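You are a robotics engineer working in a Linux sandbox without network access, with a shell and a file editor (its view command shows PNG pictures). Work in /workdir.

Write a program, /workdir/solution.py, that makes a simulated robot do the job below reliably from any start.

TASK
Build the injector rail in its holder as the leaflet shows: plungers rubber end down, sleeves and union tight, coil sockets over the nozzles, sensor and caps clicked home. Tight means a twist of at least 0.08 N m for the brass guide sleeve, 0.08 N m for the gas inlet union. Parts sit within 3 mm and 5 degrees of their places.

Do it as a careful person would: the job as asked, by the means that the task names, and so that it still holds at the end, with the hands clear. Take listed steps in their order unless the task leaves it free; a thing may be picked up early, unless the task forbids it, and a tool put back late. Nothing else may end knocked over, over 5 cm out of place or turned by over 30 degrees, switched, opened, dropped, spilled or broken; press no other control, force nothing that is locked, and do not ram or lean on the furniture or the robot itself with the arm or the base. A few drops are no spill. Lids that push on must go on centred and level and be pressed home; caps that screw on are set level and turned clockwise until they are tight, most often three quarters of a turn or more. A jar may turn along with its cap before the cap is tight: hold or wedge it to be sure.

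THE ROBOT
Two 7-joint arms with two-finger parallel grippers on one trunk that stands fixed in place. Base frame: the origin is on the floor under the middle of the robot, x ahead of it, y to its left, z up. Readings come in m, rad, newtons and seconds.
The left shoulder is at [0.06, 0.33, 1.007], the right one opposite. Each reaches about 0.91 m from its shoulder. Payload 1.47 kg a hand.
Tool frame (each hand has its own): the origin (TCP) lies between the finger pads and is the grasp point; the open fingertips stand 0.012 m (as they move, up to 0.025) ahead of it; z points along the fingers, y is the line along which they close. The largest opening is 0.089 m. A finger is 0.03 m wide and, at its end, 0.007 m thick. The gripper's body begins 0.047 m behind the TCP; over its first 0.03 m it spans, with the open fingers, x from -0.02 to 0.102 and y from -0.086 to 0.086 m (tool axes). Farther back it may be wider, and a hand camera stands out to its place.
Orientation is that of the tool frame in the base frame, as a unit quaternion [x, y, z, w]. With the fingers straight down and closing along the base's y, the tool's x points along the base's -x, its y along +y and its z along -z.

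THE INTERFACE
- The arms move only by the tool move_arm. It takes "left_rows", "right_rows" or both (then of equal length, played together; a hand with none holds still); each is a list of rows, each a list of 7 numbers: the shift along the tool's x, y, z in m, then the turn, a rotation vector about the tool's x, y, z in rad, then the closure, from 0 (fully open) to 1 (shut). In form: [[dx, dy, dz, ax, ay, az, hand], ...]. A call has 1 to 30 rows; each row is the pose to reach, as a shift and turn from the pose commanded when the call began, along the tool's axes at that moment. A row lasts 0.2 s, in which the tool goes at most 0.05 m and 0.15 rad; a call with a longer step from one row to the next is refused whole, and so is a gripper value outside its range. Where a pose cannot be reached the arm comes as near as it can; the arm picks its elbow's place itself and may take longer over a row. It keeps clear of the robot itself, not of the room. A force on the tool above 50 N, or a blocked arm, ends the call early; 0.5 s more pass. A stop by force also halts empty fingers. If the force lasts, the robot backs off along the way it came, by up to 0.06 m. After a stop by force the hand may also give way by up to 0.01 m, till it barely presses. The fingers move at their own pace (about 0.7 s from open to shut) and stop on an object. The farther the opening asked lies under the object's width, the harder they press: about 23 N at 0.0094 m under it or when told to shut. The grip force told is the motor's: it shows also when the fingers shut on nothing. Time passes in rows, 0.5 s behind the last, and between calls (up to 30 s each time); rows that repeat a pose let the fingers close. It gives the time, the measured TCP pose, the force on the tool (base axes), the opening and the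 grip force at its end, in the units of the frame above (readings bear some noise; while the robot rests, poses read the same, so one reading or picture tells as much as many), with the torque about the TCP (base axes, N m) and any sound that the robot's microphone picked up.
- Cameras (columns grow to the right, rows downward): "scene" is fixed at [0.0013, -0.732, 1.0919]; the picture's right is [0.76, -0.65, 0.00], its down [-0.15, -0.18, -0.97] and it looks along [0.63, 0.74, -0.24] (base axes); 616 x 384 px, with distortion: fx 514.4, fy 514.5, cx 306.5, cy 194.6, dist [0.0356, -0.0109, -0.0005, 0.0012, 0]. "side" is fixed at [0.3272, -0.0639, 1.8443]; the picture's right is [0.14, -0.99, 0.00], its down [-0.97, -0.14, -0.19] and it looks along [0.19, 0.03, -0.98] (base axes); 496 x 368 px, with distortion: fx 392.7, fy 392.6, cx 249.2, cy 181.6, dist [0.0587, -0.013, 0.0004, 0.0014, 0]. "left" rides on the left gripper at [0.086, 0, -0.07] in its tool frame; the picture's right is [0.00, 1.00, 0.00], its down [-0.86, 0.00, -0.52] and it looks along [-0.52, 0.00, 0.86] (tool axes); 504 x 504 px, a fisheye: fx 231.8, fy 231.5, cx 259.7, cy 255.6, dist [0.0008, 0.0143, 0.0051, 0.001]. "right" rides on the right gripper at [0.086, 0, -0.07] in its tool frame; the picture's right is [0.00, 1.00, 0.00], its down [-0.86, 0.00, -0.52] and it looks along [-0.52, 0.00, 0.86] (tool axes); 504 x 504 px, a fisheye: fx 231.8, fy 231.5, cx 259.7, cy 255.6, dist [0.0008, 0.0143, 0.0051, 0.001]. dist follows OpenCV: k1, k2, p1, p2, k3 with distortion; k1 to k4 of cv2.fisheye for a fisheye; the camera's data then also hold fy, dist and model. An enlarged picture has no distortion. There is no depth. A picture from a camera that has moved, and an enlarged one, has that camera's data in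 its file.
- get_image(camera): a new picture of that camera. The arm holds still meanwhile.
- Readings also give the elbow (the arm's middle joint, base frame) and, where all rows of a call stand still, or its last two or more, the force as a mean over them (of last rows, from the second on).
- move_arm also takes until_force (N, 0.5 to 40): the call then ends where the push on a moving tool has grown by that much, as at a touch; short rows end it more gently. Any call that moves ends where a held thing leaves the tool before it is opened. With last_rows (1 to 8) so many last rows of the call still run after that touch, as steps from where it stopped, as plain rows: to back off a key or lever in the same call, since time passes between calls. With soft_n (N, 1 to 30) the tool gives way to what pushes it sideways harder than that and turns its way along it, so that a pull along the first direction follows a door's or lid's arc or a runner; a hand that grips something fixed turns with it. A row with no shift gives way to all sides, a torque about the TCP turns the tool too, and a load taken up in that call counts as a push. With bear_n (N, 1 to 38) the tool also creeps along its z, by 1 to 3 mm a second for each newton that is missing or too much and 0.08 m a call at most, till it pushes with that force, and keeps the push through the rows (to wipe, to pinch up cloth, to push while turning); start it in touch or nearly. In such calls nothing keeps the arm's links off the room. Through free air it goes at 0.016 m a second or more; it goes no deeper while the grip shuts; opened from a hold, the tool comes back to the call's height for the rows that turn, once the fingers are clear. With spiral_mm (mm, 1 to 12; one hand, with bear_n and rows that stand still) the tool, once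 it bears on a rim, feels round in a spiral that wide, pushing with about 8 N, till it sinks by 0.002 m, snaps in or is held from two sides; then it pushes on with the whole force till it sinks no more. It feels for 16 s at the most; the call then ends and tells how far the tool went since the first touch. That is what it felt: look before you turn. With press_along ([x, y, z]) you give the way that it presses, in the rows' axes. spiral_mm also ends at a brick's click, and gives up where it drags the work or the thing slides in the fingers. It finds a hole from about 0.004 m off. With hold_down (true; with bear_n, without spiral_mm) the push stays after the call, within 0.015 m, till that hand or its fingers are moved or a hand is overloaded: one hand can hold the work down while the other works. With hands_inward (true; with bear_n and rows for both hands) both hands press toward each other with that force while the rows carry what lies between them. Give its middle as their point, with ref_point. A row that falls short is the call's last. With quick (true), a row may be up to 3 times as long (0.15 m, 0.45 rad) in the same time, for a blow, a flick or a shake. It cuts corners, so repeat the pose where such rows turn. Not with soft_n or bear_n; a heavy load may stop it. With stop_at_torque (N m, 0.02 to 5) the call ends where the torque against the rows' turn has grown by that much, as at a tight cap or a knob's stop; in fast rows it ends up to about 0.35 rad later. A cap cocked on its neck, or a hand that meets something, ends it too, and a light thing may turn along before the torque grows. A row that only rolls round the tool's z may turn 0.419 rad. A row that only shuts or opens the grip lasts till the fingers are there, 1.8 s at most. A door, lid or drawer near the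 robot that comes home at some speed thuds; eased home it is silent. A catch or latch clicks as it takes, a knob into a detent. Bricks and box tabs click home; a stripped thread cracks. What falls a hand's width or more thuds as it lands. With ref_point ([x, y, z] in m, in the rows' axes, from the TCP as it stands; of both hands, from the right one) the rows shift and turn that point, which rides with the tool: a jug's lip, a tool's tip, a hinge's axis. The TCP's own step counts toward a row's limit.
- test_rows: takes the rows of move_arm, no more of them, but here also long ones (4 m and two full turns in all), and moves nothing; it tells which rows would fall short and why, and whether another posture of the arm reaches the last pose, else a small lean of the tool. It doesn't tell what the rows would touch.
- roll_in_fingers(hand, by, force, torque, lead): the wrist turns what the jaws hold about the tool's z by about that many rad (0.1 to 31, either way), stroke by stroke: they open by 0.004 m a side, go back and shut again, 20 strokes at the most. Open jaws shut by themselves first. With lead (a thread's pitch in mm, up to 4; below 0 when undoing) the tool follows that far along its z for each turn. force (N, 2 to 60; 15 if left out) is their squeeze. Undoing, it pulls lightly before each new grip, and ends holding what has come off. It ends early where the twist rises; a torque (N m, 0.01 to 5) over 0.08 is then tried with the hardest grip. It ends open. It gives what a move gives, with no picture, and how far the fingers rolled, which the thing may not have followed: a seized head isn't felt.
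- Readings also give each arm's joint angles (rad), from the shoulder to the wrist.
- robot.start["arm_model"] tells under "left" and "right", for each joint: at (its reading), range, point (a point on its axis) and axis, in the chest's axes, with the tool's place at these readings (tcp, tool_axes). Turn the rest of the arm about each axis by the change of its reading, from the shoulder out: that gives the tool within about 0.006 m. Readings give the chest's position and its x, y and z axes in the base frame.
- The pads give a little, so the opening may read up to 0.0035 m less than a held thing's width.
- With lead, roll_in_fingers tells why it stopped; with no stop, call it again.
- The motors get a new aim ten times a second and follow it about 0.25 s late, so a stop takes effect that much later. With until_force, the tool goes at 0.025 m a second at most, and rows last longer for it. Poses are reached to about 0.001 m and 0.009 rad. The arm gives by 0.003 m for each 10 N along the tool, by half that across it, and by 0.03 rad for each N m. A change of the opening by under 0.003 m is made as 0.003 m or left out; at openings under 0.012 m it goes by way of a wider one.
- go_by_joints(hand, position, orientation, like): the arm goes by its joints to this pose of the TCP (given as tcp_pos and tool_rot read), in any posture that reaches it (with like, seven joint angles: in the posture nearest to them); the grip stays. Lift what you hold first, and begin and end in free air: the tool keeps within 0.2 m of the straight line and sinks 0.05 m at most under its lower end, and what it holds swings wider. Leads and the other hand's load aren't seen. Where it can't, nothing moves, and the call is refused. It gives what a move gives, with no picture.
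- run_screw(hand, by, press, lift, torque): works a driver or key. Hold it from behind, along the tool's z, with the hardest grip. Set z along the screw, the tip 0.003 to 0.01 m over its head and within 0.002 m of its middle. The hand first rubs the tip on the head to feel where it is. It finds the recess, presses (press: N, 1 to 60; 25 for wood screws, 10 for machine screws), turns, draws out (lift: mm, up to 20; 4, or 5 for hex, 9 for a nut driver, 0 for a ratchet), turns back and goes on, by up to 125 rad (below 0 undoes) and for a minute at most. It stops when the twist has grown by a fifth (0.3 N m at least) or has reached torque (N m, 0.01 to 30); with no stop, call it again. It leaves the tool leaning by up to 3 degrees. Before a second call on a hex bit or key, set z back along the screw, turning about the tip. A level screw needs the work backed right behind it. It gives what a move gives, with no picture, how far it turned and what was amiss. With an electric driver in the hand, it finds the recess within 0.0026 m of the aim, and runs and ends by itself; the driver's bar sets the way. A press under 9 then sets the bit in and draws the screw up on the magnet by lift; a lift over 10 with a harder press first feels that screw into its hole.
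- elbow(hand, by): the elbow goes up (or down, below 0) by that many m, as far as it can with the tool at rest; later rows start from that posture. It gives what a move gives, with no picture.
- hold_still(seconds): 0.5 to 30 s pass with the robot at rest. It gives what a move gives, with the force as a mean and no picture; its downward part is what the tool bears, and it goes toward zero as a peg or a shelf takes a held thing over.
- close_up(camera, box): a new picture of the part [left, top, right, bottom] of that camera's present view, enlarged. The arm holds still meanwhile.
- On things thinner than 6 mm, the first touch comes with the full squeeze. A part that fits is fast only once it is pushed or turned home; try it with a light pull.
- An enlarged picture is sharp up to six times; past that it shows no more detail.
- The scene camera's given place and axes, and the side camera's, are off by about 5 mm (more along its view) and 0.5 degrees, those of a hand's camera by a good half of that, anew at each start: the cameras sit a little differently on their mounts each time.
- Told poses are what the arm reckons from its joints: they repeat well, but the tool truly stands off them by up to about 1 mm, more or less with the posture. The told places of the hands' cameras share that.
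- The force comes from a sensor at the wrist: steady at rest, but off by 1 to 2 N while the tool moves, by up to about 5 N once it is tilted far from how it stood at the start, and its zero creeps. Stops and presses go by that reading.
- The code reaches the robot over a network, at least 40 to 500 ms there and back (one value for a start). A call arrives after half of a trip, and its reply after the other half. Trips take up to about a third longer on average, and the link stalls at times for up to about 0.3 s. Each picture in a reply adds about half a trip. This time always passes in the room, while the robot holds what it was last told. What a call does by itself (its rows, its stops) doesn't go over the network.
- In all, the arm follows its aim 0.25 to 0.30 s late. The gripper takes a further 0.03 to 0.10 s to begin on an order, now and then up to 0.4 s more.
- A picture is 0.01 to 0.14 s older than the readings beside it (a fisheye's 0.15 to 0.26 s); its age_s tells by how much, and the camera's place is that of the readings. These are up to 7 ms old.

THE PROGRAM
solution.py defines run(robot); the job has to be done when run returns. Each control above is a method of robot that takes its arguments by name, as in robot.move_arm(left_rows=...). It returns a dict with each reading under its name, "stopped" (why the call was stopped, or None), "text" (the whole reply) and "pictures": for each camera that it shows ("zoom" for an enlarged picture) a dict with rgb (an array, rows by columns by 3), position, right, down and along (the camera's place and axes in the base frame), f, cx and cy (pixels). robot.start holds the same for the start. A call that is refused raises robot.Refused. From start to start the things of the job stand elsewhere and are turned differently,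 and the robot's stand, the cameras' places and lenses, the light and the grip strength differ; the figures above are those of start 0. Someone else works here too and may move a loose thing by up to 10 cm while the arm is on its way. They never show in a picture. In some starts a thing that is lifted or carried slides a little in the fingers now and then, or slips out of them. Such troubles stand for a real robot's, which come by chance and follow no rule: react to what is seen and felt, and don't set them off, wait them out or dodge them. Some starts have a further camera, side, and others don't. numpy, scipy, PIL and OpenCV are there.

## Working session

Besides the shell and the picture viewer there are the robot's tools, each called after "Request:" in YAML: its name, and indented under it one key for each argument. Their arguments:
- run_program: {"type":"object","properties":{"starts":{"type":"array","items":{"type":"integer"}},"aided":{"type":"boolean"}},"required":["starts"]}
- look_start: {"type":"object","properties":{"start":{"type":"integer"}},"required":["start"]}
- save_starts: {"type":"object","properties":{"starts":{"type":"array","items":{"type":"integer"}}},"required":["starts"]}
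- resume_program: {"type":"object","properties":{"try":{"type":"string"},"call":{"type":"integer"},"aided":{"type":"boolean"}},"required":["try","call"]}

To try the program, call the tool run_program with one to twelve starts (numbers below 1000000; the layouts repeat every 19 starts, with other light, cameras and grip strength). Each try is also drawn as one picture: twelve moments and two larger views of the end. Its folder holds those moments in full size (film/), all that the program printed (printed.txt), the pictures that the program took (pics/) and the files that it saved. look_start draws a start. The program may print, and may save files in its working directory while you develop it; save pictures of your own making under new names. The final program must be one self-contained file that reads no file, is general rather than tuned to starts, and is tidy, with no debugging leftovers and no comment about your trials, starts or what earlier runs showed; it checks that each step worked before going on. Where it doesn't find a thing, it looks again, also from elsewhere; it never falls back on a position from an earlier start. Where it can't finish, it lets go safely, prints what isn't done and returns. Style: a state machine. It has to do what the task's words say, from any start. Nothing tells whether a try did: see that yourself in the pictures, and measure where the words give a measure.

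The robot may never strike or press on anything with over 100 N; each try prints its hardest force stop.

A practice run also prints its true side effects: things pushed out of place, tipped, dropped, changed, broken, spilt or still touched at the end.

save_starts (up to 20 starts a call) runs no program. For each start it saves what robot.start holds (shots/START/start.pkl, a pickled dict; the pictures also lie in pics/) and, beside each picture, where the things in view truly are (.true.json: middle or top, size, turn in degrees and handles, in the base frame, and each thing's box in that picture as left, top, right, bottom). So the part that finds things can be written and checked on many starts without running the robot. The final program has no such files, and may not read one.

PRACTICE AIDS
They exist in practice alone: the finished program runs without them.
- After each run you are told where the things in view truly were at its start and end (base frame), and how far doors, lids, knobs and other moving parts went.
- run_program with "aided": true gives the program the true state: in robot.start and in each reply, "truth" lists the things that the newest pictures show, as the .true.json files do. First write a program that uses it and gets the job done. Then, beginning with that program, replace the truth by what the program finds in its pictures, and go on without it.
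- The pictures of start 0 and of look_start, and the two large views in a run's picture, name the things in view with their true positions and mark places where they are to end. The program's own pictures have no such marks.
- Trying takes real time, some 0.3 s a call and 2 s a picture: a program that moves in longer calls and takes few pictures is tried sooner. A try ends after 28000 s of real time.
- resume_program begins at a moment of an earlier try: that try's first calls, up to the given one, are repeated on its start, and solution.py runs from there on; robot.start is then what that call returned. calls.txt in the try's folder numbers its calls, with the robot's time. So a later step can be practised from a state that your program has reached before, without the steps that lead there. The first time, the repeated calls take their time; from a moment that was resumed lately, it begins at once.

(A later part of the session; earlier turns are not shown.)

View /workdir/pics/t.png

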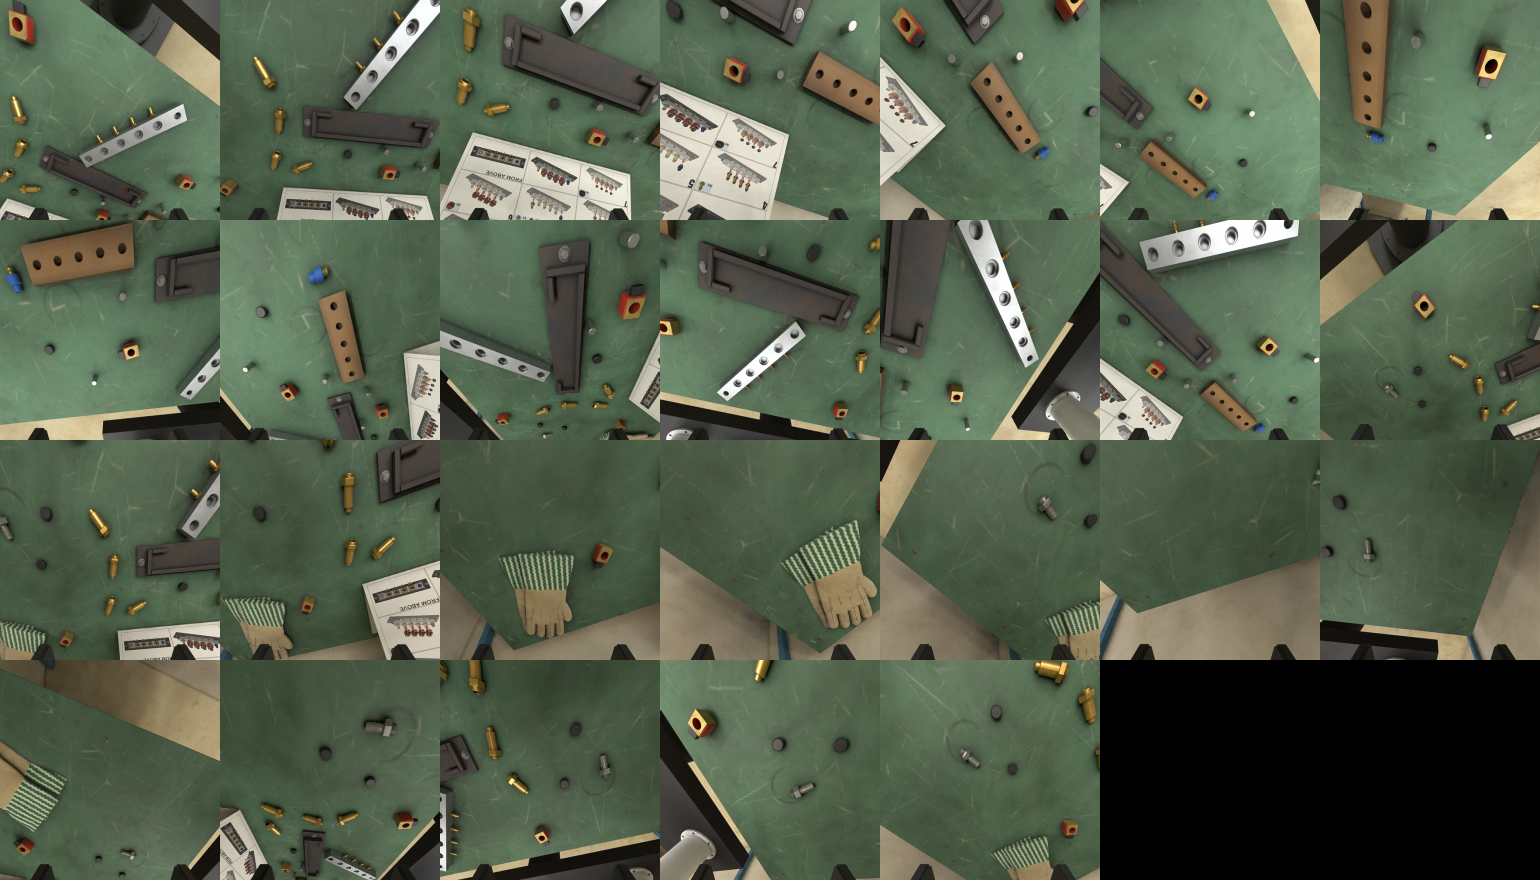

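Request:
run_program:
  starts: [0,1,2,3,4,5,6,7,8,9,10,11]

```text
start 0: the program ran to its end; ended at 98 s after 55 calls; force stops 0; side effects: none; picture: runs/010_start0/film.png
truly, at the start (base frame, m): injector rail middle [0.556, -0.151, 0.755], turned 10.0 degrees; injector plunger middle [0.583, 0.321, 0.758], turned 164.0 degrees; injector coil middle [0.654, 0.348, 0.755], turned 4.0 degrees; injector plunger middle [0.753, 0.324, 0.768], turned -93.0 degrees; injector coil middle [0.539, 0.23, 0.755], turned 92.0 degrees; injector plunger middle [0.751, 0.288, 0.768], turned -93.0 degrees; injector coil middle [0.744, -0.369, 0.755], turned -18.0 degrees; injector plunger middle [0.653, 0.231, 0.758], turned 112.0 degrees; injector coil middle [0.49, -0.288, 0.755], turned 179.0 degrees; brass guide sleeve middle [0.742, -0.242, 0.75], turned 157.0 degrees; coil retaining cap middle [0.456, 0.183, 0.746], turned -43.0 degrees; brass guide sleeve middle [0.532, -0.231, 0.75], turned -177.0 degrees; coil retaining cap middle [0.611, 0.035, 0.746], turned -103.0 degrees; brass guide sleeve middle [0.646, -0.354, 0.75], turned 20.0 degrees; coil retaining cap middle [0.534, 0.089, 0.746], turned 132.0 degrees; brass guide sleeve middle [0.815, -0.146, 0.75], turned 180.0 degrees
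truly, at the end (base frame, m): injector rail middle [0.556, -0.151, 0.755], turned 10.0 degrees; injector plunger middle [0.583, 0.321, 0.758], turned 164.0 degrees; injector coil middle [0.654, 0.348, 0.755], turned 4.0 degrees; injector plunger middle [0.753, 0.324, 0.768], turned -93.0 degrees; injector coil middle [0.539, 0.23, 0.755], turned 92.0 degrees; injector plunger middle [0.751, 0.288, 0.768], turned -93.0 degrees; injector coil middle [0.744, -0.369, 0.755], turned -18.0 degrees; injector plunger middle [0.653, 0.231, 0.758], turned 112.0 degrees; injector coil middle [0.49, -0.288, 0.755], turned 179.0 degrees; brass guide sleeve middle [0.742, -0.242, 0.75], turned 157.0 degrees; coil retaining cap middle [0.456, 0.183, 0.746], turned -43.0 degrees; brass guide sleeve middle [0.532, -0.231, 0.75], turned -177.0 degrees; coil retaining cap middle [0.611, 0.035, 0.746], turned -103.0 degrees; brass guide sleeve middle [0.646, -0.354, 0.75], turned 20.0 degrees; coil retaining cap middle [0.534, 0.089, 0.746], turned 132.0 degrees; brass guide sleeve middle [0.815, -0.146, 0.75], turned 180.0 degrees

start 1: the program ran to its end; ended at 96 s after 55 calls; force stops 0; side effects: none; picture: runs/010_start1/film.png
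truly, at the start (base frame, m): injector rail middle [0.483, 0.054, 0.755], turned -136.0 degrees; injector plunger middle [0.679, 0.3, 0.768], turned -93.0 degrees; injector coil middle [0.79, 0.309, 0.755], turned -52.0 degrees; injector plunger middle [0.678, 0.264, 0.768], turned -93.0 degrees; injector coil middle [0.73, 0.082, 0.755], turned 126.0 degrees; injector plunger middle [0.676, 0.228, 0.768], turned -93.0 degrees; injector coil middle [0.476, -0.284, 0.755], turned 75.0 degrees; injector plunger middle [0.62, 0.141, 0.758], turned 66.0 degrees; injector coil middle [0.425, -0.17, 0.755], turned -55.0 degrees; brass guide sleeve middle [0.655, -0.46, 0.75], turned 140.0 degrees; coil retaining cap middle [0.764, 0.219, 0.746], turned -11.0 degrees; brass guide sleeve middle [0.69, -0.196, 0.75], turned -50.0 degrees; coil retaining cap middle [0.524, -0.087, 0.746], turned 85.0 degrees; brass guide sleeve middle [0.672, -0.338, 0.75], turned 4.0 degrees; coil retaining cap middle [0.869, -0.32, 0.746], turned -122.0 degrees; brass guide sleeve middle [0.723, -0.071, 0.75], turned -28.0 degrees
truly, at the end (base frame, m): injector rail middle [0.483, 0.054, 0.755], turned -136.0 degrees; injector plunger middle [0.679, 0.3, 0.768], turned -93.0 degrees; injector coil middle [0.79, 0.309, 0.755], turned -52.0 degrees; injector plunger middle [0.678, 0.264, 0.768], turned -93.0 degrees; injector coil middle [0.73, 0.082, 0.755], turned 126.0 degrees; injector plunger middle [0.676, 0.228, 0.768], turned -93.0 degrees; injector coil middle [0.476, -0.284, 0.755], turned 75.0 degrees; injector plunger middle [0.62, 0.141, 0.758], turned 66.0 degrees; injector coil middle [0.425, -0.17, 0.755], turned -55.0 degrees; brass guide sleeve middle [0.655,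 -0.46, 0.75], turned 140.0 degrees; coil retaining cap middle [0.764, 0.219, 0.746], turned -11.0 degrees; brass guide sleeve middle [0.69, -0.196, 0.75], turned -50.0 degrees; coil retaining cap middle [0.524, -0.087, 0.746], turned 85.0 degrees; brass guide sleeve middle [0.672, -0.338, 0.75], turned 4.0 degrees; coil retaining cap middle [0.869, -0.32, 0.746], turned -122.0 degrees; brass guide sleeve middle [0.723, -0.071, 0.75], turned -28.0 degrees

start 2: the program ran to its end; ended at 86 s after 55 calls; force stops 0; side effects: none; picture: runs/010_start2/film.png
truly, at the start (base frame, m): injector rail middle [0.479, 0.059, 0.755], turned -87.0 degrees; injector plunger middle [0.576, 0.394, 0.768], turned -89.0 degrees; injector coil middle [0.779, 0.438, 0.755], turned -149.0 degrees; injector plunger middle [0.576, 0.358, 0.768], turned -89.0 degrees; injector coil middle [0.705, 0.137, 0.755], turned -170.0 degrees; injector plunger middle [0.577, 0.322, 0.768], turned -89.0 degrees; injector coil middle [0.367, 0.192, 0.755], turned -171.0 degrees; injector plunger middle [0.69, 0.292, 0.758], turned 19.0 degrees; injector coil middle [0.649, 0.047, 0.755], turned -95.0 degrees; brass guide sleeve middle [0.764, -0.169, 0.75], turned 101.0 degrees; coil retaining cap middle [0.419, 0.4, 0.746], turned 67.0 degrees; brass guide sleeve middle [0.405, -0.185, 0.75], turned 46.0 degrees; coil retaining cap middle [0.333, 0.138, 0.746], turned 87.0 degrees; brass guide sleeve middle [0.601, -0.27, 0.75], turned 21.0 degrees; coil retaining cap middle [0.62, -0.335, 0.746], turned -132.0 degrees; brass guide sleeve middle [0.476, -0.095, 0.75], turned 5.0 degrees
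truly, at the end (base frame, m): injector rail middle [0.479, 0.059, 0.755], turned -87.0 degrees; injector plunger middle [0.576, 0.394, 0.768], turned -89.0 degrees; injector coil middle [0.779, 0.438, 0.755], turned -149.0 degrees; injector plunger middle [0.576, 0.358, 0.768], turned -89.0 degrees; injector coil middle [0.705, 0.137, 0.755], turned -170.0 degrees; injector plunger middle [0.577, 0.322, 0.768], turned -89.0 degrees; injector coil middle [0.367, 0.192, 0.755], turned -171.0 degrees; injector plunger middle [0.69, 0.292, 0.758], turned 19.0 degrees; injector coil middle [0.649, 0.047, 0.755], turned -95.0 degrees; brass guide sleeve middle [0.764, -0.169, 0.75], turned 101.0 degrees; coil retaining cap middle [0.419, 0.4, 0.746], turned 67.0 degrees; brass guide sleeve middle [0.405, -0.185, 0.75], turned 46.0 degrees; coil retaining cap middle [0.333, 0.138, 0.746], turned 87.0 degrees; brass guide sleeve middle [0.601, -0.27, 0.75], turned 21.0 degrees; coil retaining cap middle [0.62, -0.335, 0.746], turned -132.0 degrees; brass guide sleeve middle [0.476, -0.095, 0.75], turned 5.0 degrees

start 3: the program ran to its end; ended at 97 s after 55 calls; force stops 0; side effects: none; picture: runs/010_start3/film.png
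truly, at the start (base frame, m): injector rail middle [0.531, -0.019, 0.755], turned -6.0 degrees; injector plunger middle [0.686, 0.381, 0.758], turned -136.0 degrees; injector coil middle [0.591, 0.401, 0.755], turned 94.0 degrees; injector plunger middle [0.774, 0.269, 0.768], turned -85.0 degrees; injector coil middle [0.633, 0.265, 0.755], turned -46.0 degrees; injector plunger middle [0.581, 0.321, 0.758], turned -168.0 degrees; injector coil middle [0.882, -0.166, 0.755], turned 115.0 degrees; injector plunger middle [0.78, 0.197, 0.768], turned -85.0 degrees; injector coil middle [0.488, -0.26, 0.755], turned 90.0 degrees; brass guide sleeve middle [0.77, -0.024, 0.75], turned 56.0 degrees; coil retaining cap middle [0.491, 0.249, 0.746], turned 76.0 degrees; brass guide sleeve middle [0.843, -0.271, 0.75], turned 83.0 degrees; coil retaining cap middle [0.615, 0.096, 0.746], turned 161.0 degrees; brass guide sleeve middle [0.499, -0.115, 0.75], turned 168.0 degrees; coil retaining cap middle [0.731, -0.379, 0.746], turned -60.0 degrees; brass guide sleeve middle [0.792, -0.18, 0.75], turned -68.0 degrees
truly, at the end (base frame, m): injector rail middle [0.531, -0.019, 0.755], turned -6.0 degrees; injector plunger middle [0.686, 0.381, 0.758], turned -136.0 degrees; injector coil middle [0.591, 0.401, 0.755], turned 94.0 degrees; injector plunger middle [0.774, 0.269, 0.768], turned -85.0 degrees; injector coil middle [0.633, 0.265, 0.755], turned -46.0 degrees; injector plunger middle [0.581, 0.321, 0.758], turned -168.0 degrees; injector coil middle [0.882, -0.166, 0.755], turned 115.0 degrees; injector plunger middle [0.78, 0.197, 0.768], turned -85.0 degrees; injector coil middle [0.488, -0.26, 0.755], turned 90.0 degrees; brass guide sleeve middle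 [0.77, -0.024, 0.75], turned 56.0 degrees; coil retaining cap middle [0.491, 0.249, 0.746], turned 76.0 degrees; brass guide sleeve middle [0.843, -0.271, 0.75], turned 83.0 degrees; coil retaining cap middle [0.615, 0.096, 0.746], turned 161.0 degrees; brass guide sleeve middle [0.499, -0.115, 0.75], turned 168.0 degrees; coil retaining cap middle [0.731, -0.379, 0.746], turned -60.0 degrees; brass guide sleeve middle [0.792, -0.18, 0.75], turned -68.0 degrees

start 4: the program ran to its end; ended at 90 s after 55 calls; force stops 0; side effects: none; picture: runs/010_start4/film.png
truly, at the start (base frame, m): injector rail middle [0.478, -0.075, 0.755], turned -46.0 degrees; injector plunger middle [0.597, 0.237, 0.768], turned -71.0 degrees; injector coil middle [0.726, 0.317, 0.755], turned -56.0 degrees; injector plunger middle [0.609, 0.203, 0.768], turned -71.0 degrees; injector coil middle [0.631, 0.014, 0.755], turned 73.0 degrees; injector plunger middle [0.621, 0.169, 0.768], turned -71.0 degrees; injector coil middle [0.767, -0.346, 0.755], turned 152.0 degrees; injector plunger middle [0.704, 0.09, 0.766], turned 13.0 degrees; injector coil middle [0.604, -0.375, 0.755], turned -88.0 degrees; brass guide sleeve middle [0.686, -0.28, 0.75], turned -145.0 degrees; coil retaining cap middle [0.669, 0.363, 0.746], turned -73.0 degrees; brass guide sleeve middle [0.766, -0.414, 0.75], turned 1.0 degrees; coil retaining cap middle [0.552, 0.081, 0.746], turned -1.0 degrees; brass guide sleeve middle [0.534, -0.24, 0.75], turned -106.0 degrees; coil retaining cap middle [0.766, -0.051, 0.746], turned 153.0 degrees; brass guide sleeve middle [0.544, -0.324, 0.75], turned -84.0 degrees
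truly, at the end (base frame, m): injector rail middle [0.478, -0.075, 0.755], turned -46.0 degrees; injector plunger middle [0.597, 0.237, 0.768], turned -71.0 degrees; injector coil middle [0.726, 0.317, 0.755], turned -56.0 degrees; injector plunger middle [0.609, 0.203, 0.768], turned -71.0 degrees; injector coil middle [0.631, 0.014, 0.755], turned 73.0 degrees; injector plunger middle [0.621, 0.169, 0.768], turned -71.0 degrees; injector coil middle [0.767, -0.346, 0.755], turned 152.0 degrees; injector plunger middle [0.704, 0.09, 0.766], turned 13.0 degrees; injector coil middle [0.604, -0.375, 0.755], turned -88.0 degrees; brass guide sleeve middle [0.686, -0.28, 0.75], turned -145.0 degrees; coil retaining cap middle [0.669, 0.363, 0.746], turned -73.0 degrees; brass guide sleeve middle [0.766, -0.414, 0.75], turned 1.0 degrees; coil retaining cap middle [0.552, 0.081, 0.746], turned -1.0 degrees; brass guide sleeve middle [0.534, -0.24, 0.75], turned -106.0 degrees; coil retaining cap middle [0.766, -0.051, 0.746], turned 153.0 degrees; brass guide sleeve middle [0.544, -0.324, 0.75], turned -84.0 degrees

start 5: the program ran to its end; ended at 91 s after 55 calls; force stops 0; side effects: none; picture: runs/010_start5/film.png
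truly, at the start (base frame, m): injector rail middle [0.478, 0.039, 0.755], turned -150.0 degrees; injector plunger middle [0.834, 0.419, 0.758], turned 150.0 degrees; injector coil middle [0.529, 0.322, 0.755], turned -126.0 degrees; injector plunger middle [0.719, 0.346, 0.768], turned -76.0 degrees; injector coil middle [0.526, 0.255, 0.755], turned -51.0 degrees; injector plunger middle [0.728, 0.311, 0.768], turned -76.0 degrees; injector coil middle [0.492, -0.35, 0.755], turned -96.0 degrees; injector plunger middle [0.737, 0.276, 0.768], turned -76.0 degrees; injector coil middle [0.617, -0.331, 0.755], turned -128.0 degrees; brass guide sleeve middle [0.516, -0.131, 0.75], turned 45.0 degrees; coil retaining cap middle [0.626, 0.371, 0.746], turned 77.0 degrees; brass guide sleeve middle [0.726, 0.07, 0.75], turned -52.0 degrees; coil retaining cap middle [0.568, 0.151, 0.746], turned -17.0 degrees; brass guide sleeve middle [0.68, -0.204, 0.75], turned 94.0 degrees; coil retaining cap middle [0.789, -0.191, 0.746], turned -113.0 degrees; brass guide sleeve middle [0.411, -0.128, 0.75], turned 91.0 degrees
truly, at the end (base frame, m): injector rail middle [0.478, 0.039, 0.755], turned -150.0 degrees; injector plunger middle [0.834, 0.419, 0.758], turned 150.0 degrees; injector coil middle [0.529, 0.322, 0.755], turned -126.0 degrees; injector plunger middle [0.719, 0.346, 0.768], turned -76.0 degrees; injector coil middle [0.526, 0.255, 0.755], turned -51.0 degrees; injector plunger middle [0.728, 0.311, 0.768], turned -76.0 degrees; injector coil middle [0.492, -0.35, 0.755], turned -96.0 degrees; injector plunger middle [0.737, 0.276, 0.768], turned -76.0 degrees; injector coil middle [0.617, -0.331, 0.755], turned -128.0 degrees; brass guide sleeve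 middle [0.516, -0.131, 0.75], turned 45.0 degrees; coil retaining cap middle [0.626, 0.371, 0.746], turned 77.0 degrees; brass guide sleeve middle [0.726, 0.07, 0.75], turned -52.0 degrees; coil retaining cap middle [0.568, 0.151, 0.746], turned -17.0 degrees; brass guide sleeve middle [0.68, -0.204, 0.75], turned 94.0 degrees; coil retaining cap middle [0.789, -0.191, 0.746], turned -113.0 degrees; brass guide sleeve middle [0.411, -0.128, 0.75], turned 91.0 degrees

start 6: the program ran to its end; ended at 81 s after 55 calls; force stops 0; side effects: none; picture: runs/010_start6/film.png
truly, at the start (base frame, m): injector rail middle [0.482, 0.237, 0.755], turned 84.0 degrees; injector plunger middle [0.626, 0.427, 0.758], turned 77.0 degrees; injector coil middle [0.523, 0.408, 0.755], turned 168.0 degrees; injector plunger middle [0.662, 0.303, 0.768], turned -87.0 degrees; injector coil middle [0.661, 0.019, 0.755], turned -109.0 degrees; injector plunger middle [0.664, 0.267, 0.768], turned -87.0 degrees; injector coil middle [0.633, -0.087, 0.755], turned 148.0 degrees; injector plunger middle [0.589, 0.175, 0.766], turned -51.0 degrees; injector coil middle [0.401, -0.025, 0.755], turned 141.0 degrees; brass guide sleeve middle [0.527, -0.297, 0.75], turned 150.0 degrees; coil retaining cap middle [0.461, 0.437, 0.746], turned 157.0 degrees; brass guide sleeve middle [0.617, -0.25, 0.75], turned 144.0 degrees; coil retaining cap middle [0.402, 0.25, 0.746], turned 46.0 degrees; brass guide sleeve middle [0.472, 0.039, 0.75], turned 170.0 degrees; coil retaining cap middle [0.575, -0.125, 0.746], turned -58.0 degrees; brass guide sleeve middle [0.385, 0.095, 0.75], turned 62.0 degrees
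truly, at the end (base frame, m): injector rail middle [0.482, 0.237, 0.755], turned 84.0 degrees; injector plunger middle [0.626, 0.427, 0.758], turned 77.0 degrees; injector coil middle [0.523, 0.408, 0.755], turned 168.0 degrees; injector plunger middle [0.662, 0.303, 0.768], turned -87.0 degrees; injector coil middle [0.661, 0.019, 0.755], turned -109.0 degrees; injector plunger middle [0.664, 0.267, 0.768], turned -87.0 degrees; injector coil middle [0.633, -0.087, 0.755], turned 148.0 degrees; injector plunger middle [0.589, 0.175, 0.766], turned -51.0 degrees; injector coil middle [0.401, -0.025, 0.755], turned 141.0 degrees; brass guide sleeve middle [0.527, -0.297, 0.75], turned 150.0 degrees; coil retaining cap middle [0.461, 0.437, 0.746], turned 157.0 degrees; brass guide sleeve middle [0.617, -0.25, 0.75], turned 144.0 degrees; coil retaining cap middle [0.402, 0.25, 0.746], turned 46.0 degrees; brass guide sleeve middle [0.472, 0.039, 0.75], turned 170.0 degrees; coil retaining cap middle [0.575, -0.125, 0.746], turned -58.0 degrees; brass guide sleeve middle [0.385, 0.095, 0.75], turned 62.0 degrees

start 7: the program ran to its end; ended at 89 s after 55 calls; force stops 0; side effects: none; picture: runs/010_start7/film.png
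truly, at the start (base frame, m): injector rail middle [0.519, 0.033, 0.755], turned 69.0 degrees; injector plunger middle [0.765, 0.424, 0.758], turned 121.0 degrees; injector coil middle [0.533, 0.291, 0.755], turned 139.0 degrees; injector plunger middle [0.724, 0.278, 0.768], turned -86.0 degrees; injector coil middle [0.611, 0.229, 0.755], turned -98.0 degrees; injector plunger middle [0.726, 0.242, 0.768], turned -86.0 degrees; injector coil middle [0.671, -0.318, 0.755], turned 157.0 degrees; injector plunger middle [0.734, 0.056, 0.758], turned -45.0 degrees; injector coil middle [0.703, -0.009, 0.755], turned -84.0 degrees; brass guide sleeve middle [0.724, -0.131, 0.75], turned -129.0 degrees; coil retaining cap middle [0.663, 0.445, 0.746], turned -168.0 degrees; brass guide sleeve middle [0.503, -0.149, 0.75], turned -1.0 degrees; coil retaining cap middle [0.497, 0.231, 0.746], turned -77.0 degrees; brass guide sleeve middle [0.693, -0.397, 0.75], turned -24.0 degrees; coil retaining cap middle [0.499, -0.235, 0.746], turned 124.0 degrees; brass guide sleeve middle [0.521, -0.311, 0.75], turned 176.0 degrees
truly, at the end (base frame, m): injector rail middle [0.519, 0.033, 0.755], turned 69.0 degrees; injector plunger middle [0.765, 0.424, 0.758], turned 121.0 degrees; injector coil middle [0.533, 0.291, 0.755], turned 139.0 degrees; injector plunger middle [0.724, 0.278, 0.768], turned -86.0 degrees; injector coil middle [0.611, 0.229, 0.755], turned -98.0 degrees; injector plunger middle [0.726, 0.242, 0.768], turned -86.0 degrees; injector coil middle [0.671, -0.318, 0.755], turned 157.0 degrees; injector plunger middle [0.734, 0.056, 0.758], turned -45.0 degrees; injector coil middle [0.703, -0.009, 0.755], turned -84.0 degrees; brass guide sleeve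 middle [0.724, -0.131, 0.75], turned -129.0 degrees; coil retaining cap middle [0.663, 0.445, 0.746], turned -168.0 degrees; brass guide sleeve middle [0.503, -0.149, 0.75], turned -1.0 degrees; coil retaining cap middle [0.497, 0.231, 0.746], turned -77.0 degrees; brass guide sleeve middle [0.693, -0.397, 0.75], turned -24.0 degrees; coil retaining cap middle [0.499, -0.235, 0.746], turned 124.0 degrees; brass guide sleeve middle [0.521, -0.311, 0.75], turned 176.0 degrees

start 8: the program ran to its end; ended at 83 s after 55 calls; force stops 0; side effects: none; picture: runs/010_start8/film.png
truly, at the start (base frame, m): injector rail middle [0.549, -0.178, 0.755], turned -89.0 degrees; injector plunger middle [0.693, 0.251, 0.768], turned -107.0 degrees; injector coil middle [0.48, 0.114, 0.755], turned -48.0 degrees; injector plunger middle [0.682, 0.216, 0.768], turned -107.0 degrees; injector coil middle [0.493, 0.045, 0.755], turned 91.0 degrees; injector plunger middle [0.672, 0.182, 0.768], turned -107.0 degrees; injector coil middle [0.503, -0.418, 0.755], turned 171.0 degrees; injector plunger middle [0.49, -0.054, 0.758], turned -132.0 degrees; injector coil middle [0.745, -0.023, 0.755], turned 161.0 degrees; brass guide sleeve middle [0.723, -0.188, 0.75], turned -20.0 degrees; coil retaining cap middle [0.74, 0.093, 0.746], turned 23.0 degrees; brass guide sleeve middle [0.521, -0.341, 0.75], turned -150.0 degrees; coil retaining cap middle [0.437, 0.029, 0.746], turned 148.0 degrees; brass guide sleeve middle [0.71, -0.308, 0.75], turned -42.0 degrees; coil retaining cap middle [0.478, -0.281, 0.746], turned -166.0 degrees; brass guide sleeve middle [0.391, -0.447, 0.75], turned 178.0 degrees
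truly, at the end (base frame, m): injector rail middle [0.549, -0.178, 0.755], turned -89.0 degrees; injector plunger middle [0.693, 0.251, 0.768], turned -107.0 degrees; injector coil middle [0.48, 0.114, 0.755], turned -48.0 degrees; injector plunger middle [0.682, 0.216, 0.768], turned -107.0 degrees; injector coil middle [0.493, 0.045, 0.755], turned 91.0 degrees; injector plunger middle [0.672, 0.182, 0.768], turned -107.0 degrees; injector coil middle [0.503, -0.418, 0.755], turned 171.0 degrees; injector plunger middle [0.49, -0.054, 0.758], turned -132.0 degrees; injector coil middle [0.745, -0.023, 0.755], turned 161.0 degrees; brass guide sleeve middle [0.723, -0.188, 0.75], turned -20.0 degrees; coil retaining cap middle [0.74, 0.093, 0.746], turned 23.0 degrees; brass guide sleeve middle [0.521, -0.341, 0.75], turned -150.0 degrees; coil retaining cap middle [0.437, 0.029, 0.746], turned 148.0 degrees; brass guide sleeve middle [0.71, -0.308, 0.75], turned -42.0 degrees; coil retaining cap middle [0.478, -0.281, 0.746], turned -166.0 degrees; brass guide sleeve middle [0.391, -0.447, 0.75], turned 178.0 degrees

start 9: the program ran to its end; ended at 93 s after 55 calls; force stops 0; side effects: none; picture: runs/010_start9/film.png
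truly, at the start (base frame, m): injector rail middle [0.482, 0.125, 0.755], turned 11.0 degrees; injector plunger middle [0.725, 0.381, 0.768], turned -92.0 degrees; injector coil middle [0.558, 0.494, 0.755], turned 94.0 degrees; injector plunger middle [0.724, 0.345, 0.768], turned -92.0 degrees; injector coil middle [0.725, 0.156, 0.755], turned 106.0 degrees; injector plunger middle [0.723, 0.309, 0.768], turned -92.0 degrees; injector coil middle [0.717, -0.084, 0.755], turned -117.0 degrees; injector plunger middle [0.647, 0.221, 0.746], turned -9.0 degrees; injector coil middle [0.696, -0.199, 0.755], turned 1.0 degrees; brass guide sleeve middle [0.586, -0.314, 0.75], turned -53.0 degrees; coil retaining cap middle [0.567, 0.366, 0.746], turned 152.0 degrees; brass guide sleeve middle [0.51, -0.178, 0.75], turned -46.0 degrees; coil retaining cap middle [0.711, 0.032, 0.746], turned -171.0 degrees; brass guide sleeve middle [0.515, -0.281, 0.75], turned 21.0 degrees; coil retaining cap middle [0.509, -0.11, 0.746], turned -109.0 degrees; brass guide sleeve middle [0.504, -0.02, 0.75], turned -142.0 degrees
truly, at the end (base frame, m): injector rail middle [0.482, 0.125, 0.755], turned 11.0 degrees; injector plunger middle [0.725, 0.381, 0.768], turned -92.0 degrees; injector coil middle [0.558, 0.494, 0.755], turned 94.0 degrees; injector plunger middle [0.724, 0.345, 0.768], turned -92.0 degrees; injector coil middle [0.725, 0.156, 0.755], turned 106.0 degrees; injector plunger middle [0.723, 0.309, 0.768], turned -92.0 degrees; injector coil middle [0.717, -0.084, 0.755], turned -117.0 degrees; injector plunger middle [0.647, 0.221, 0.746], turned -9.0 degrees; injector coil middle [0.696, -0.199, 0.755], turned 1.0 degrees; brass guide sleeve middle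 [0.586, -0.314, 0.75], turned -53.0 degrees; coil retaining cap middle [0.567, 0.366, 0.746], turned 152.0 degrees; brass guide sleeve middle [0.51, -0.178, 0.75], turned -46.0 degrees; coil retaining cap middle [0.711, 0.032, 0.746], turned -171.0 degrees; brass guide sleeve middle [0.515, -0.281, 0.75], turned 21.0 degrees; coil retaining cap middle [0.509, -0.11, 0.746], turned -109.0 degrees; brass guide sleeve middle [0.504, -0.02, 0.75], turned -142.0 degrees

start 10: the program ran to its end; ended at 110 s after 57 calls; force stops 0; side effects: none; picture: runs/010_start10/film.png
truly, at the start (base frame, m): injector rail middle [0.553, 0.008, 0.755], turned -89.0 degrees; injector plunger middle [0.656, 0.236, 0.746], turned 103.0 degrees; injector coil middle [0.646, 0.309, 0.755], turned 20.0 degrees; injector plunger middle [0.721, 0.178, 0.768], turned -85.0 degrees; injector coil middle [0.413, 0.02, 0.755], turned 102.0 degrees; injector plunger middle [0.724, 0.142, 0.768], turned -85.0 degrees; injector coil middle [0.475, -0.047, 0.755], turned -74.0 degrees; injector plunger middle [0.636, 0.218, 0.758], turned -48.0 degrees; injector coil middle [0.509, -0.307, 0.755], turned -29.0 degrees; brass guide sleeve middle [0.584, -0.359, 0.75], turned -66.0 degrees; coil retaining cap middle [0.725, 0.309, 0.746], turned -80.0 degrees; brass guide sleeve middle [0.527, -0.192, 0.75], turned 55.0 degrees; coil retaining cap middle [0.554, 0.184, 0.746], turned 19.0 degrees; brass guide sleeve middle [0.822, -0.327, 0.75], turned 174.0 degrees; coil retaining cap middle [0.721, -0.304, 0.746], turned -32.0 degrees; brass guide sleeve middle [0.406, -0.152, 0.75], turned 101.0 degrees
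truly, at the end (base frame, m): injector rail middle [0.553, 0.008, 0.755], turned -89.0 degrees; injector plunger middle [0.656, 0.236, 0.746], turned 103.0 degrees; injector coil middle [0.646, 0.309, 0.755], turned 20.0 degrees; injector plunger middle [0.721, 0.178, 0.768], turned -85.0 degrees; injector coil middle [0.413, 0.02, 0.755], turned 102.0 degrees; injector plunger middle [0.724, 0.142, 0.768], turned -85.0 degrees; injector coil middle [0.475, -0.047, 0.755], turned -74.0 degrees; injector plunger middle [0.636, 0.218, 0.758], turned -48.0 degrees; injector coil middle [0.509, -0.307, 0.755], turned -29.0 degrees; brass guide sleeve middle [0.584, -0.359, 0.75], turned -66.0 degrees; coil retaining cap middle [0.725, 0.309, 0.746], turned -80.0 degrees; brass guide sleeve middle [0.527, -0.192, 0.75], turned 55.0 degrees; coil retaining cap middle [0.554, 0.184, 0.746], turned 19.0 degrees; brass guide sleeve middle [0.822, -0.327, 0.75], turned 174.0 degrees; coil retaining cap middle [0.721, -0.304, 0.746], turned -32.0 degrees; brass guide sleeve middle [0.406, -0.152, 0.75], turned 101.0 degrees

start 11: the program ran to its end; ended at 99 s after 55 calls; force stops 0; side effects: none; picture: runs/010_start11/film.png
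truly, at the start (base frame, m): injector rail middle [0.531, 0.066, 0.755], turned 39.0 degrees; injector plunger middle [0.708, 0.524, 0.758], turned 133.0 degrees; injector coil middle [0.607, 0.406, 0.755], turned 73.0 degrees; injector plunger middle [0.735, 0.38, 0.768], turned -90.0 degrees; injector coil middle [0.594, 0.316, 0.755], turned -111.0 degrees; injector plunger middle [0.675, 0.346, 0.758], turned -139.0 degrees; injector coil middle [0.675, -0.104, 0.755], turned 42.0 degrees; injector plunger middle [0.494, 0.243, 0.758], turned 140.0 degrees; injector coil middle [0.768, -0.236, 0.755], turned -171.0 degrees; brass guide sleeve middle [0.652, -0.289, 0.75], turned 127.0 degrees; coil retaining cap middle [0.823, 0.475, 0.746], turned 130.0 degrees; brass guide sleeve middle [0.585, -0.185, 0.75], turned -145.0 degrees; coil retaining cap middle [0.622, 0.218, 0.746], turned 165.0 degrees; brass guide sleeve middle [0.449, -0.287, 0.75], turned -61.0 degrees; coil retaining cap middle [0.714, -0.229, 0.746], turned 116.0 degrees; brass guide sleeve middle [0.784, -0.075, 0.75], turned -128.0 degrees
truly, at the end (base frame, m): injector rail middle [0.531, 0.066, 0.755], turned 39.0 degrees; injector plunger middle [0.708, 0.524, 0.758], turned 133.0 degrees; injector coil middle [0.607, 0.406, 0.755], turned 73.0 degrees; injector plunger middle [0.735, 0.38, 0.768], turned -90.0 degrees; injector coil middle [0.594, 0.316, 0.755], turned -111.0 degrees; injector plunger middle [0.675, 0.346, 0.758], turned -139.0 degrees; injector coil middle [0.675, -0.104, 0.755], turned 42.0 degrees; injector plunger middle [0.494, 0.243, 0.758], turned 140.0 degrees; injector coil middle [0.768, -0.236, 0.755], turned -171.0 degrees; brass guide sleeve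 middle [0.652, -0.289, 0.75], turned 127.0 degrees; coil retaining cap middle [0.823, 0.475, 0.746], turned 130.0 degrees; brass guide sleeve middle [0.585, -0.185, 0.75], turned -145.0 degrees; coil retaining cap middle [0.622, 0.218, 0.746], turned 165.0 degrees; brass guide sleeve middle [0.449, -0.287, 0.75], turned -61.0 degrees; coil retaining cap middle [0.714, -0.229, 0.746], turned 116.0 degrees; brass guide sleeve middle [0.784, -0.075, 0.75], turned -128.0 degrees
```

Request:
run_program:
  starts: [12,13,15,16,17,18]

```text
start 12: the program ran to its end; ended at 92 s after 55 calls; force stops 0; side effects: none; picture: runs/011_start12/film.png
truly, at the start (base frame, m): injector rail middle [0.499, -0.006, 0.755], turned -57.0 degrees; injector plunger middle [0.569, 0.334, 0.758], turned -32.0 degrees; injector coil middle [0.751, 0.328, 0.755], turned 8.0 degrees; injector plunger middle [0.685, 0.33, 0.768], turned -90.0 degrees; injector coil middle [0.55, 0.171, 0.755], turned -152.0 degrees; injector plunger middle [0.685, 0.294, 0.768], turned -90.0 degrees; injector coil middle [0.745, 0.027, 0.755], turned 104.0 degrees; injector plunger middle [0.685, 0.258, 0.768], turned -90.0 degrees; injector coil middle [0.684, -0.054, 0.755], turned -139.0 degrees; brass guide sleeve middle [0.808, -0.285, 0.75], turned -138.0 degrees; coil retaining cap middle [0.621, 0.482, 0.746], turned -17.0 degrees; brass guide sleeve middle [0.689, -0.127, 0.75], turned 148.0 degrees; coil retaining cap middle [0.471, 0.144, 0.746], turned -44.0 degrees; brass guide sleeve middle [0.642, -0.263, 0.75], turned 0.0 degrees; coil retaining cap middle [0.542, -0.338, 0.746], turned -122.0 degrees; brass guide sleeve middle [0.533, -0.281, 0.75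], turned 135.0 degrees
truly, at the end (base frame, m): injector rail middle [0.499, -0.006, 0.755], turned -57.0 degrees; injector plunger middle [0.569, 0.334, 0.758], turned -32.0 degrees; injector coil middle [0.751, 0.328, 0.755], turned 8.0 degrees; injector plunger middle [0.685, 0.33, 0.768], turned -90.0 degrees; injector coil middle [0.55, 0.171, 0.755], turned -152.0 degrees; injector plunger middle [0.685, 0.294, 0.768], turned -90.0 degrees; injector coil middle [0.745, 0.027, 0.755], turned 104.0 degrees; injector plunger middle [0.685, 0.258, 0.768], turned -90.0 degrees; injector coil middle [0.684, -0.054, 0.755], turned -139.0 degrees; brass guide sleeve middle [0.808, -0.285, 0.75], turned -138.0 degrees; coil retaining cap middle [0.621, 0.482, 0.746], turned -17.0 degrees; brass guide sleeve middle [0.689, -0.127, 0.75], turned 148.0 degrees; coil retaining cap middle [0.471, 0.144, 0.746], turned -44.0 degrees; brass guide sleeve middle [0.642, -0.263, 0.75], turned 0.0 degrees; coil retaining cap middle [0.542, -0.338, 0.746], turned -122.0 degrees; brass guide sleeve middle [0.533, -0.281, 0.75], turned 135.0 degrees

start 13: the program ran to its end; ended at 94 s after 55 calls; force stops 0; side effects: none; picture: runs/011_start13/film.png
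truly, at the start (base frame, m): injector rail middle [0.484, 0.031, 0.755], turned 134.0 degrees; injector plunger middle [0.668, 0.422, 0.758], turned -104.0 degrees; injector coil middle [0.713, 0.268, 0.755], turned -98.0 degrees; injector plunger middle [0.614, 0.273, 0.768], turned -71.0 degrees; injector coil middle [0.737, 0.107, 0.755], turned -167.0 degrees; injector plunger middle [0.626, 0.239, 0.768], turned -71.0 degrees; injector coil middle [0.521, -0.12, 0.755], turned -134.0 degrees; injector plunger middle [0.665, 0.16, 0.758], turned 5.0 degrees; injector coil middle [0.769, -0.05, 0.755], turned -59.0 degrees; brass guide sleeve middle [0.433, -0.11, 0.75], turned -172.0 degrees; coil retaining cap middle [0.627, 0.403, 0.746], turned 97.0 degrees; brass guide sleeve middle [0.66, -0.223, 0.75], turned -26.0 degrees; coil retaining cap middle [0.72, 0.019, 0.746], turned 90.0 degrees; brass guide sleeve middle [0.445, -0.294, 0.75], turned -166.0 degrees; coil retaining cap middle [0.71, -0.384, 0.746], turned 43.0 degrees; brass guide sleeve middle [0.498, -0.199, 0.75], turned 134.0 degrees
truly, at the end (base frame, m): injector rail middle [0.484, 0.031, 0.755], turned 134.0 degrees; injector plunger middle [0.668, 0.422, 0.758], turned -104.0 degrees; injector coil middle [0.713, 0.268, 0.755], turned -98.0 degrees; injector plunger middle [0.614, 0.273, 0.768], turned -71.0 degrees; injector coil middle [0.737, 0.107, 0.755], turned -167.0 degrees; injector plunger middle [0.626, 0.239, 0.768], turned -71.0 degrees; injector coil middle [0.521, -0.12, 0.755], turned -134.0 degrees; injector plunger middle [0.665, 0.16, 0.758], turned 5.0 degrees; injector coil middle [0.769, -0.05, 0.755], turned -59.0 degrees; brass guide sleeve middle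 [0.433, -0.11, 0.75], turned -172.0 degrees; coil retaining cap middle [0.627, 0.403, 0.746], turned 97.0 degrees; brass guide sleeve middle [0.66, -0.223, 0.75], turned -26.0 degrees; coil retaining cap middle [0.72, 0.019, 0.746], turned 90.0 degrees; brass guide sleeve middle [0.445, -0.294, 0.75], turned -166.0 degrees; coil retaining cap middle [0.71, -0.384, 0.746], turned 43.0 degrees; brass guide sleeve middle [0.498, -0.199, 0.75], turned 134.0 degrees

start 15: the program ran to its end; ended at 83 s after 55 calls; force stops 0; side effects: none; picture: runs/011_start15/film.png
truly, at the start (base frame, m): injector rail middle [0.415, 0.0, 0.755], turned 125.0 degrees; injector plunger middle [0.635, 0.316, 0.768], turned -90.0 degrees; injector coil middle [0.381, 0.265, 0.755], turned 146.0 degrees; injector plunger middle [0.635, 0.28, 0.768], turned -90.0 degrees; injector coil middle [0.677, 0.082, 0.755], turned 103.0 degrees; injector plunger middle [0.68, 0.176, 0.758], turned -56.0 degrees; injector coil middle [0.534, -0.324, 0.755], turned 61.0 degrees; injector plunger middle [0.497, 0.195, 0.758], turned 141.0 degrees; injector coil middle [0.694, -0.028, 0.755], turned 158.0 degrees; brass guide sleeve middle [0.663, -0.208, 0.75], turned 107.0 degrees; coil retaining cap middle [0.54, 0.436, 0.746], turned 100.0 degrees; brass guide sleeve middle [0.72, -0.34, 0.75], turned 36.0 degrees; coil retaining cap middle [0.417, 0.187, 0.746], turned -44.0 degrees; brass guide sleeve middle [0.405, -0.244, 0.75], turned -148.0 degrees; coil retaining cap middle [0.43, -0.384, 0.746], turned 31.0 degrees; brass guide sleeve middle [0.614, -0.31, 0.75], turned -87.0 degrees
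truly, at the end (base frame, m): injector rail middle [0.415, 0.0, 0.755], turned 125.0 degrees; injector plunger middle [0.635, 0.316, 0.768], turned -90.0 degrees; injector coil middle [0.381, 0.265, 0.755], turned 146.0 degrees; injector plunger middle [0.635, 0.28, 0.768], turned -90.0 degrees; injector coil middle [0.677, 0.082, 0.755], turned 103.0 degrees; injector plunger middle [0.68, 0.176, 0.758], turned -56.0 degrees; injector coil middle [0.534, -0.324, 0.755], turned 61.0 degrees; injector plunger middle [0.497, 0.195, 0.758], turned 141.0 degrees; injector coil middle [0.694, -0.028, 0.755], turned 158.0 degrees; brass guide sleeve middle [0.663, -0.208, 0.75], turned 107.0 degrees; coil retaining cap middle [0.54, 0.436, 0.746], turned 100.0 degrees; brass guide sleeve middle [0.72, -0.34, 0.75], turned 36.0 degrees; coil retaining cap middle [0.417, 0.187, 0.746], turned -44.0 degrees; brass guide sleeve middle [0.405, -0.244, 0.75], turned -148.0 degrees; coil retaining cap middle [0.43, -0.384, 0.746], turned 31.0 degrees; brass guide sleeve middle [0.614, -0.31, 0.75], turned -87.0 degrees

start 16: the program ran to its end; ended at 99 s after 55 calls; force stops 0; side effects: none; picture: runs/011_start16/film.png
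truly, at the start (base frame, m): injector rail middle [0.526, -0.059, 0.755], turned -138.0 degrees; injector plunger middle [0.82, 0.286, 0.746], turned -85.0 degrees; injector coil middle [0.58, 0.327, 0.755], turned -69.0 degrees; injector plunger middle [0.761, 0.209, 0.768], turned -91.0 degrees; injector coil middle [0.537, 0.129, 0.755], turned 127.0 degrees; injector plunger middle [0.76, 0.173, 0.768], turned -91.0 degrees; injector coil middle [0.76, -0.119, 0.755], turned 161.0 degrees; injector plunger middle [0.682, 0.118, 0.746], turned -170.0 degrees; injector coil middle [0.533, -0.382, 0.755], turned -54.0 degrees; brass guide sleeve middle [0.854, -0.376, 0.75], turned -175.0 degrees; coil retaining cap middle [0.661, 0.192, 0.746], turned -3.0 degrees; brass guide sleeve middle [0.791, -0.249, 0.75], turned 73.0 degrees; coil retaining cap middle [0.705, 0.15, 0.746], turned -82.0 degrees; brass guide sleeve middle [0.711, -0.283, 0.75], turned -101.0 degrees; coil retaining cap middle [0.576, -0.447, 0.746], turned 51.0 degrees; brass guide sleeve middle [0.672, -0.45, 0.75], turned -139.0 degrees
truly, at the end (base frame, m): injector rail middle [0.526, -0.059, 0.755], turned -138.0 degrees; injector plunger middle [0.82, 0.286, 0.746], turned -85.0 degrees; injector coil middle [0.58, 0.327, 0.755], turned -69.0 degrees; injector plunger middle [0.761, 0.209, 0.768], turned -91.0 degrees; injector coil middle [0.537, 0.129, 0.755], turned 127.0 degrees; injector plunger middle [0.76, 0.173, 0.768], turned -91.0 degrees; injector coil middle [0.76, -0.119, 0.755], turned 161.0 degrees; injector plunger middle [0.682, 0.118, 0.746], turned -170.0 degrees; injector coil middle [0.533, -0.382, 0.755], turned -54.0 degrees; brass guide sleeve middle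 [0.854, -0.376, 0.75], turned -175.0 degrees; coil retaining cap middle [0.661, 0.192, 0.746], turned -3.0 degrees; brass guide sleeve middle [0.791, -0.249, 0.75], turned 73.0 degrees; coil retaining cap middle [0.705, 0.15, 0.746], turned -82.0 degrees; brass guide sleeve middle [0.711, -0.283, 0.75], turned -101.0 degrees; coil retaining cap middle [0.576, -0.447, 0.746], turned 51.0 degrees; brass guide sleeve middle [0.672, -0.45, 0.75], turned -139.0 degrees

start 17: the program ran to its end; ended at 84 s after 55 calls; force stops 0; side effects: none; picture: runs/011_start17/film.png
truly, at the start (base frame, m): injector rail middle [0.484, 0.052, 0.755], turned 91.0 degrees; injector plunger middle [0.694, 0.331, 0.768], turned -58.0 degrees; injector coil middle [0.533, 0.284, 0.755], turned 170.0 degrees; injector plunger middle [0.713, 0.3, 0.768], turned -58.0 degrees; injector coil middle [0.682, 0.091, 0.755], turned -87.0 degrees; injector plunger middle [0.732, 0.27, 0.768], turned -58.0 degrees; injector coil middle [0.67, 0.023, 0.755], turned 46.0 degrees; injector plunger middle [0.751, 0.239, 0.768], turned -58.0 degrees; injector coil middle [0.338, -0.106, 0.755], turned -95.0 degrees; brass guide sleeve middle [0.671, -0.091, 0.75], turned 33.0 degrees; coil retaining cap middle [0.549, 0.417, 0.746], turned -2.0 degrees; brass guide sleeve middle [0.552, -0.407, 0.75], turned -119.0 degrees; coil retaining cap middle [0.341, 0.029, 0.746], turned -34.0 degrees; brass guide sleeve middle [0.683, -0.319, 0.75], turned -4.0 degrees; coil retaining cap middle [0.69, -0.212, 0.746], turned 164.0 degrees; brass guide sleeve middle [0.496, -0.226, 0.75], turned 172.0 degrees
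truly, at the end (base frame, m): injector rail middle [0.484, 0.052, 0.755], turned 91.0 degrees; injector plunger middle [0.694, 0.331, 0.768], turned -58.0 degrees; injector coil middle [0.533, 0.284, 0.755], turned 170.0 degrees; injector plunger middle [0.713, 0.3, 0.768], turned -58.0 degrees; injector coil middle [0.682, 0.091, 0.755], turned -87.0 degrees; injector plunger middle [0.732, 0.27, 0.768], turned -58.0 degrees; injector coil middle [0.67, 0.023, 0.755], turned 46.0 degrees; injector plunger middle [0.751, 0.239, 0.768], turned -58.0 degrees; injector coil middle [0.338, -0.106, 0.755], turned -95.0 degrees; brass guide sleeve middle [0.671, -0.091, 0.75], turned 33.0 degrees; coil retaining cap middle [0.549, 0.417, 0.746], turned -2.0 degrees; brass guide sleeve middle [0.552, -0.407, 0.75], turned -119.0 degrees; coil retaining cap middle [0.341, 0.029, 0.746], turned -34.0 degrees; brass guide sleeve middle [0.683, -0.319, 0.75], turned -4.0 degrees; coil retaining cap middle [0.69, -0.212, 0.746], turned 164.0 degrees; brass guide sleeve middle [0.496, -0.226, 0.75], turned 172.0 degrees

start 18: the program ran to its end; ended at 87 s after 55 calls; force stops 0; side effects: none; picture: runs/011_start18/film.png
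truly, at the start (base frame, m): injector rail middle [0.403, -0.028, 0.755], turned -99.0 degrees; injector plunger middle [0.531, 0.327, 0.758], turned -95.0 degrees; injector coil middle [0.602, 0.3, 0.755], turned 151.0 degrees; injector plunger middle [0.76, 0.313, 0.768], turned -95.0 degrees; injector coil middle [0.549, 0.159, 0.755], turned -161.0 degrees; injector plunger middle [0.756, 0.277, 0.768], turned -95.0 degrees; injector coil middle [0.542, -0.335, 0.755], turned 14.0 degrees; injector plunger middle [0.677, 0.232, 0.758], turned -128.0 degrees; injector coil middle [0.564, -0.182, 0.755], turned -46.0 degrees; brass guide sleeve middle [0.564, -0.113, 0.75], turned -77.0 degrees; coil retaining cap middle [0.614, 0.362, 0.746], turned 105.0 degrees; brass guide sleeve middle [0.729, 0.132, 0.75], turned 46.0 degrees; coil retaining cap middle [0.542, 0.078, 0.746], turned -92.0 degrees; brass guide sleeve middle [0.572, -0.42, 0.75], turned 8.0 degrees; coil retaining cap middle [0.482, -0.109, 0.746], turned -96.0 degrees; brass guide sleeve middle [0.739, 0.015, 0.75], turned -61.0 degrees
truly, at the end (base frame, m): injector rail middle [0.403, -0.028, 0.755], turned -99.0 degrees; injector plunger middle [0.531, 0.327, 0.758], turned -95.0 degrees; injector coil middle [0.602, 0.3, 0.755], turned 151.0 degrees; injector plunger middle [0.76, 0.313, 0.768], turned -95.0 degrees; injector coil middle [0.549, 0.159, 0.755], turned -161.0 degrees; injector plunger middle [0.756, 0.277, 0.768], turned -95.0 degrees; injector coil middle [0.542, -0.335, 0.755], turned 14.0 degrees; injector plunger middle [0.677, 0.232, 0.758], turned -128.0 degrees; injector coil middle [0.564, -0.182, 0.755], turned -46.0 degrees; brass guide sleeve middle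 [0.564, -0.113, 0.75], turned -77.0 degrees; coil retaining cap middle [0.614, 0.362, 0.746], turned 105.0 degrees; brass guide sleeve middle [0.729, 0.132, 0.75], turned 46.0 degrees; coil retaining cap middle [0.542, 0.078, 0.746], turned -92.0 degrees; brass guide sleeve middle [0.572, -0.42, 0.75], turned 8.0 degrees; coil retaining cap middle [0.482, -0.109, 0.746], turned -96.0 degrees; brass guide sleeve middle [0.739, 0.015, 0.75], turned -61.0 degrees
```

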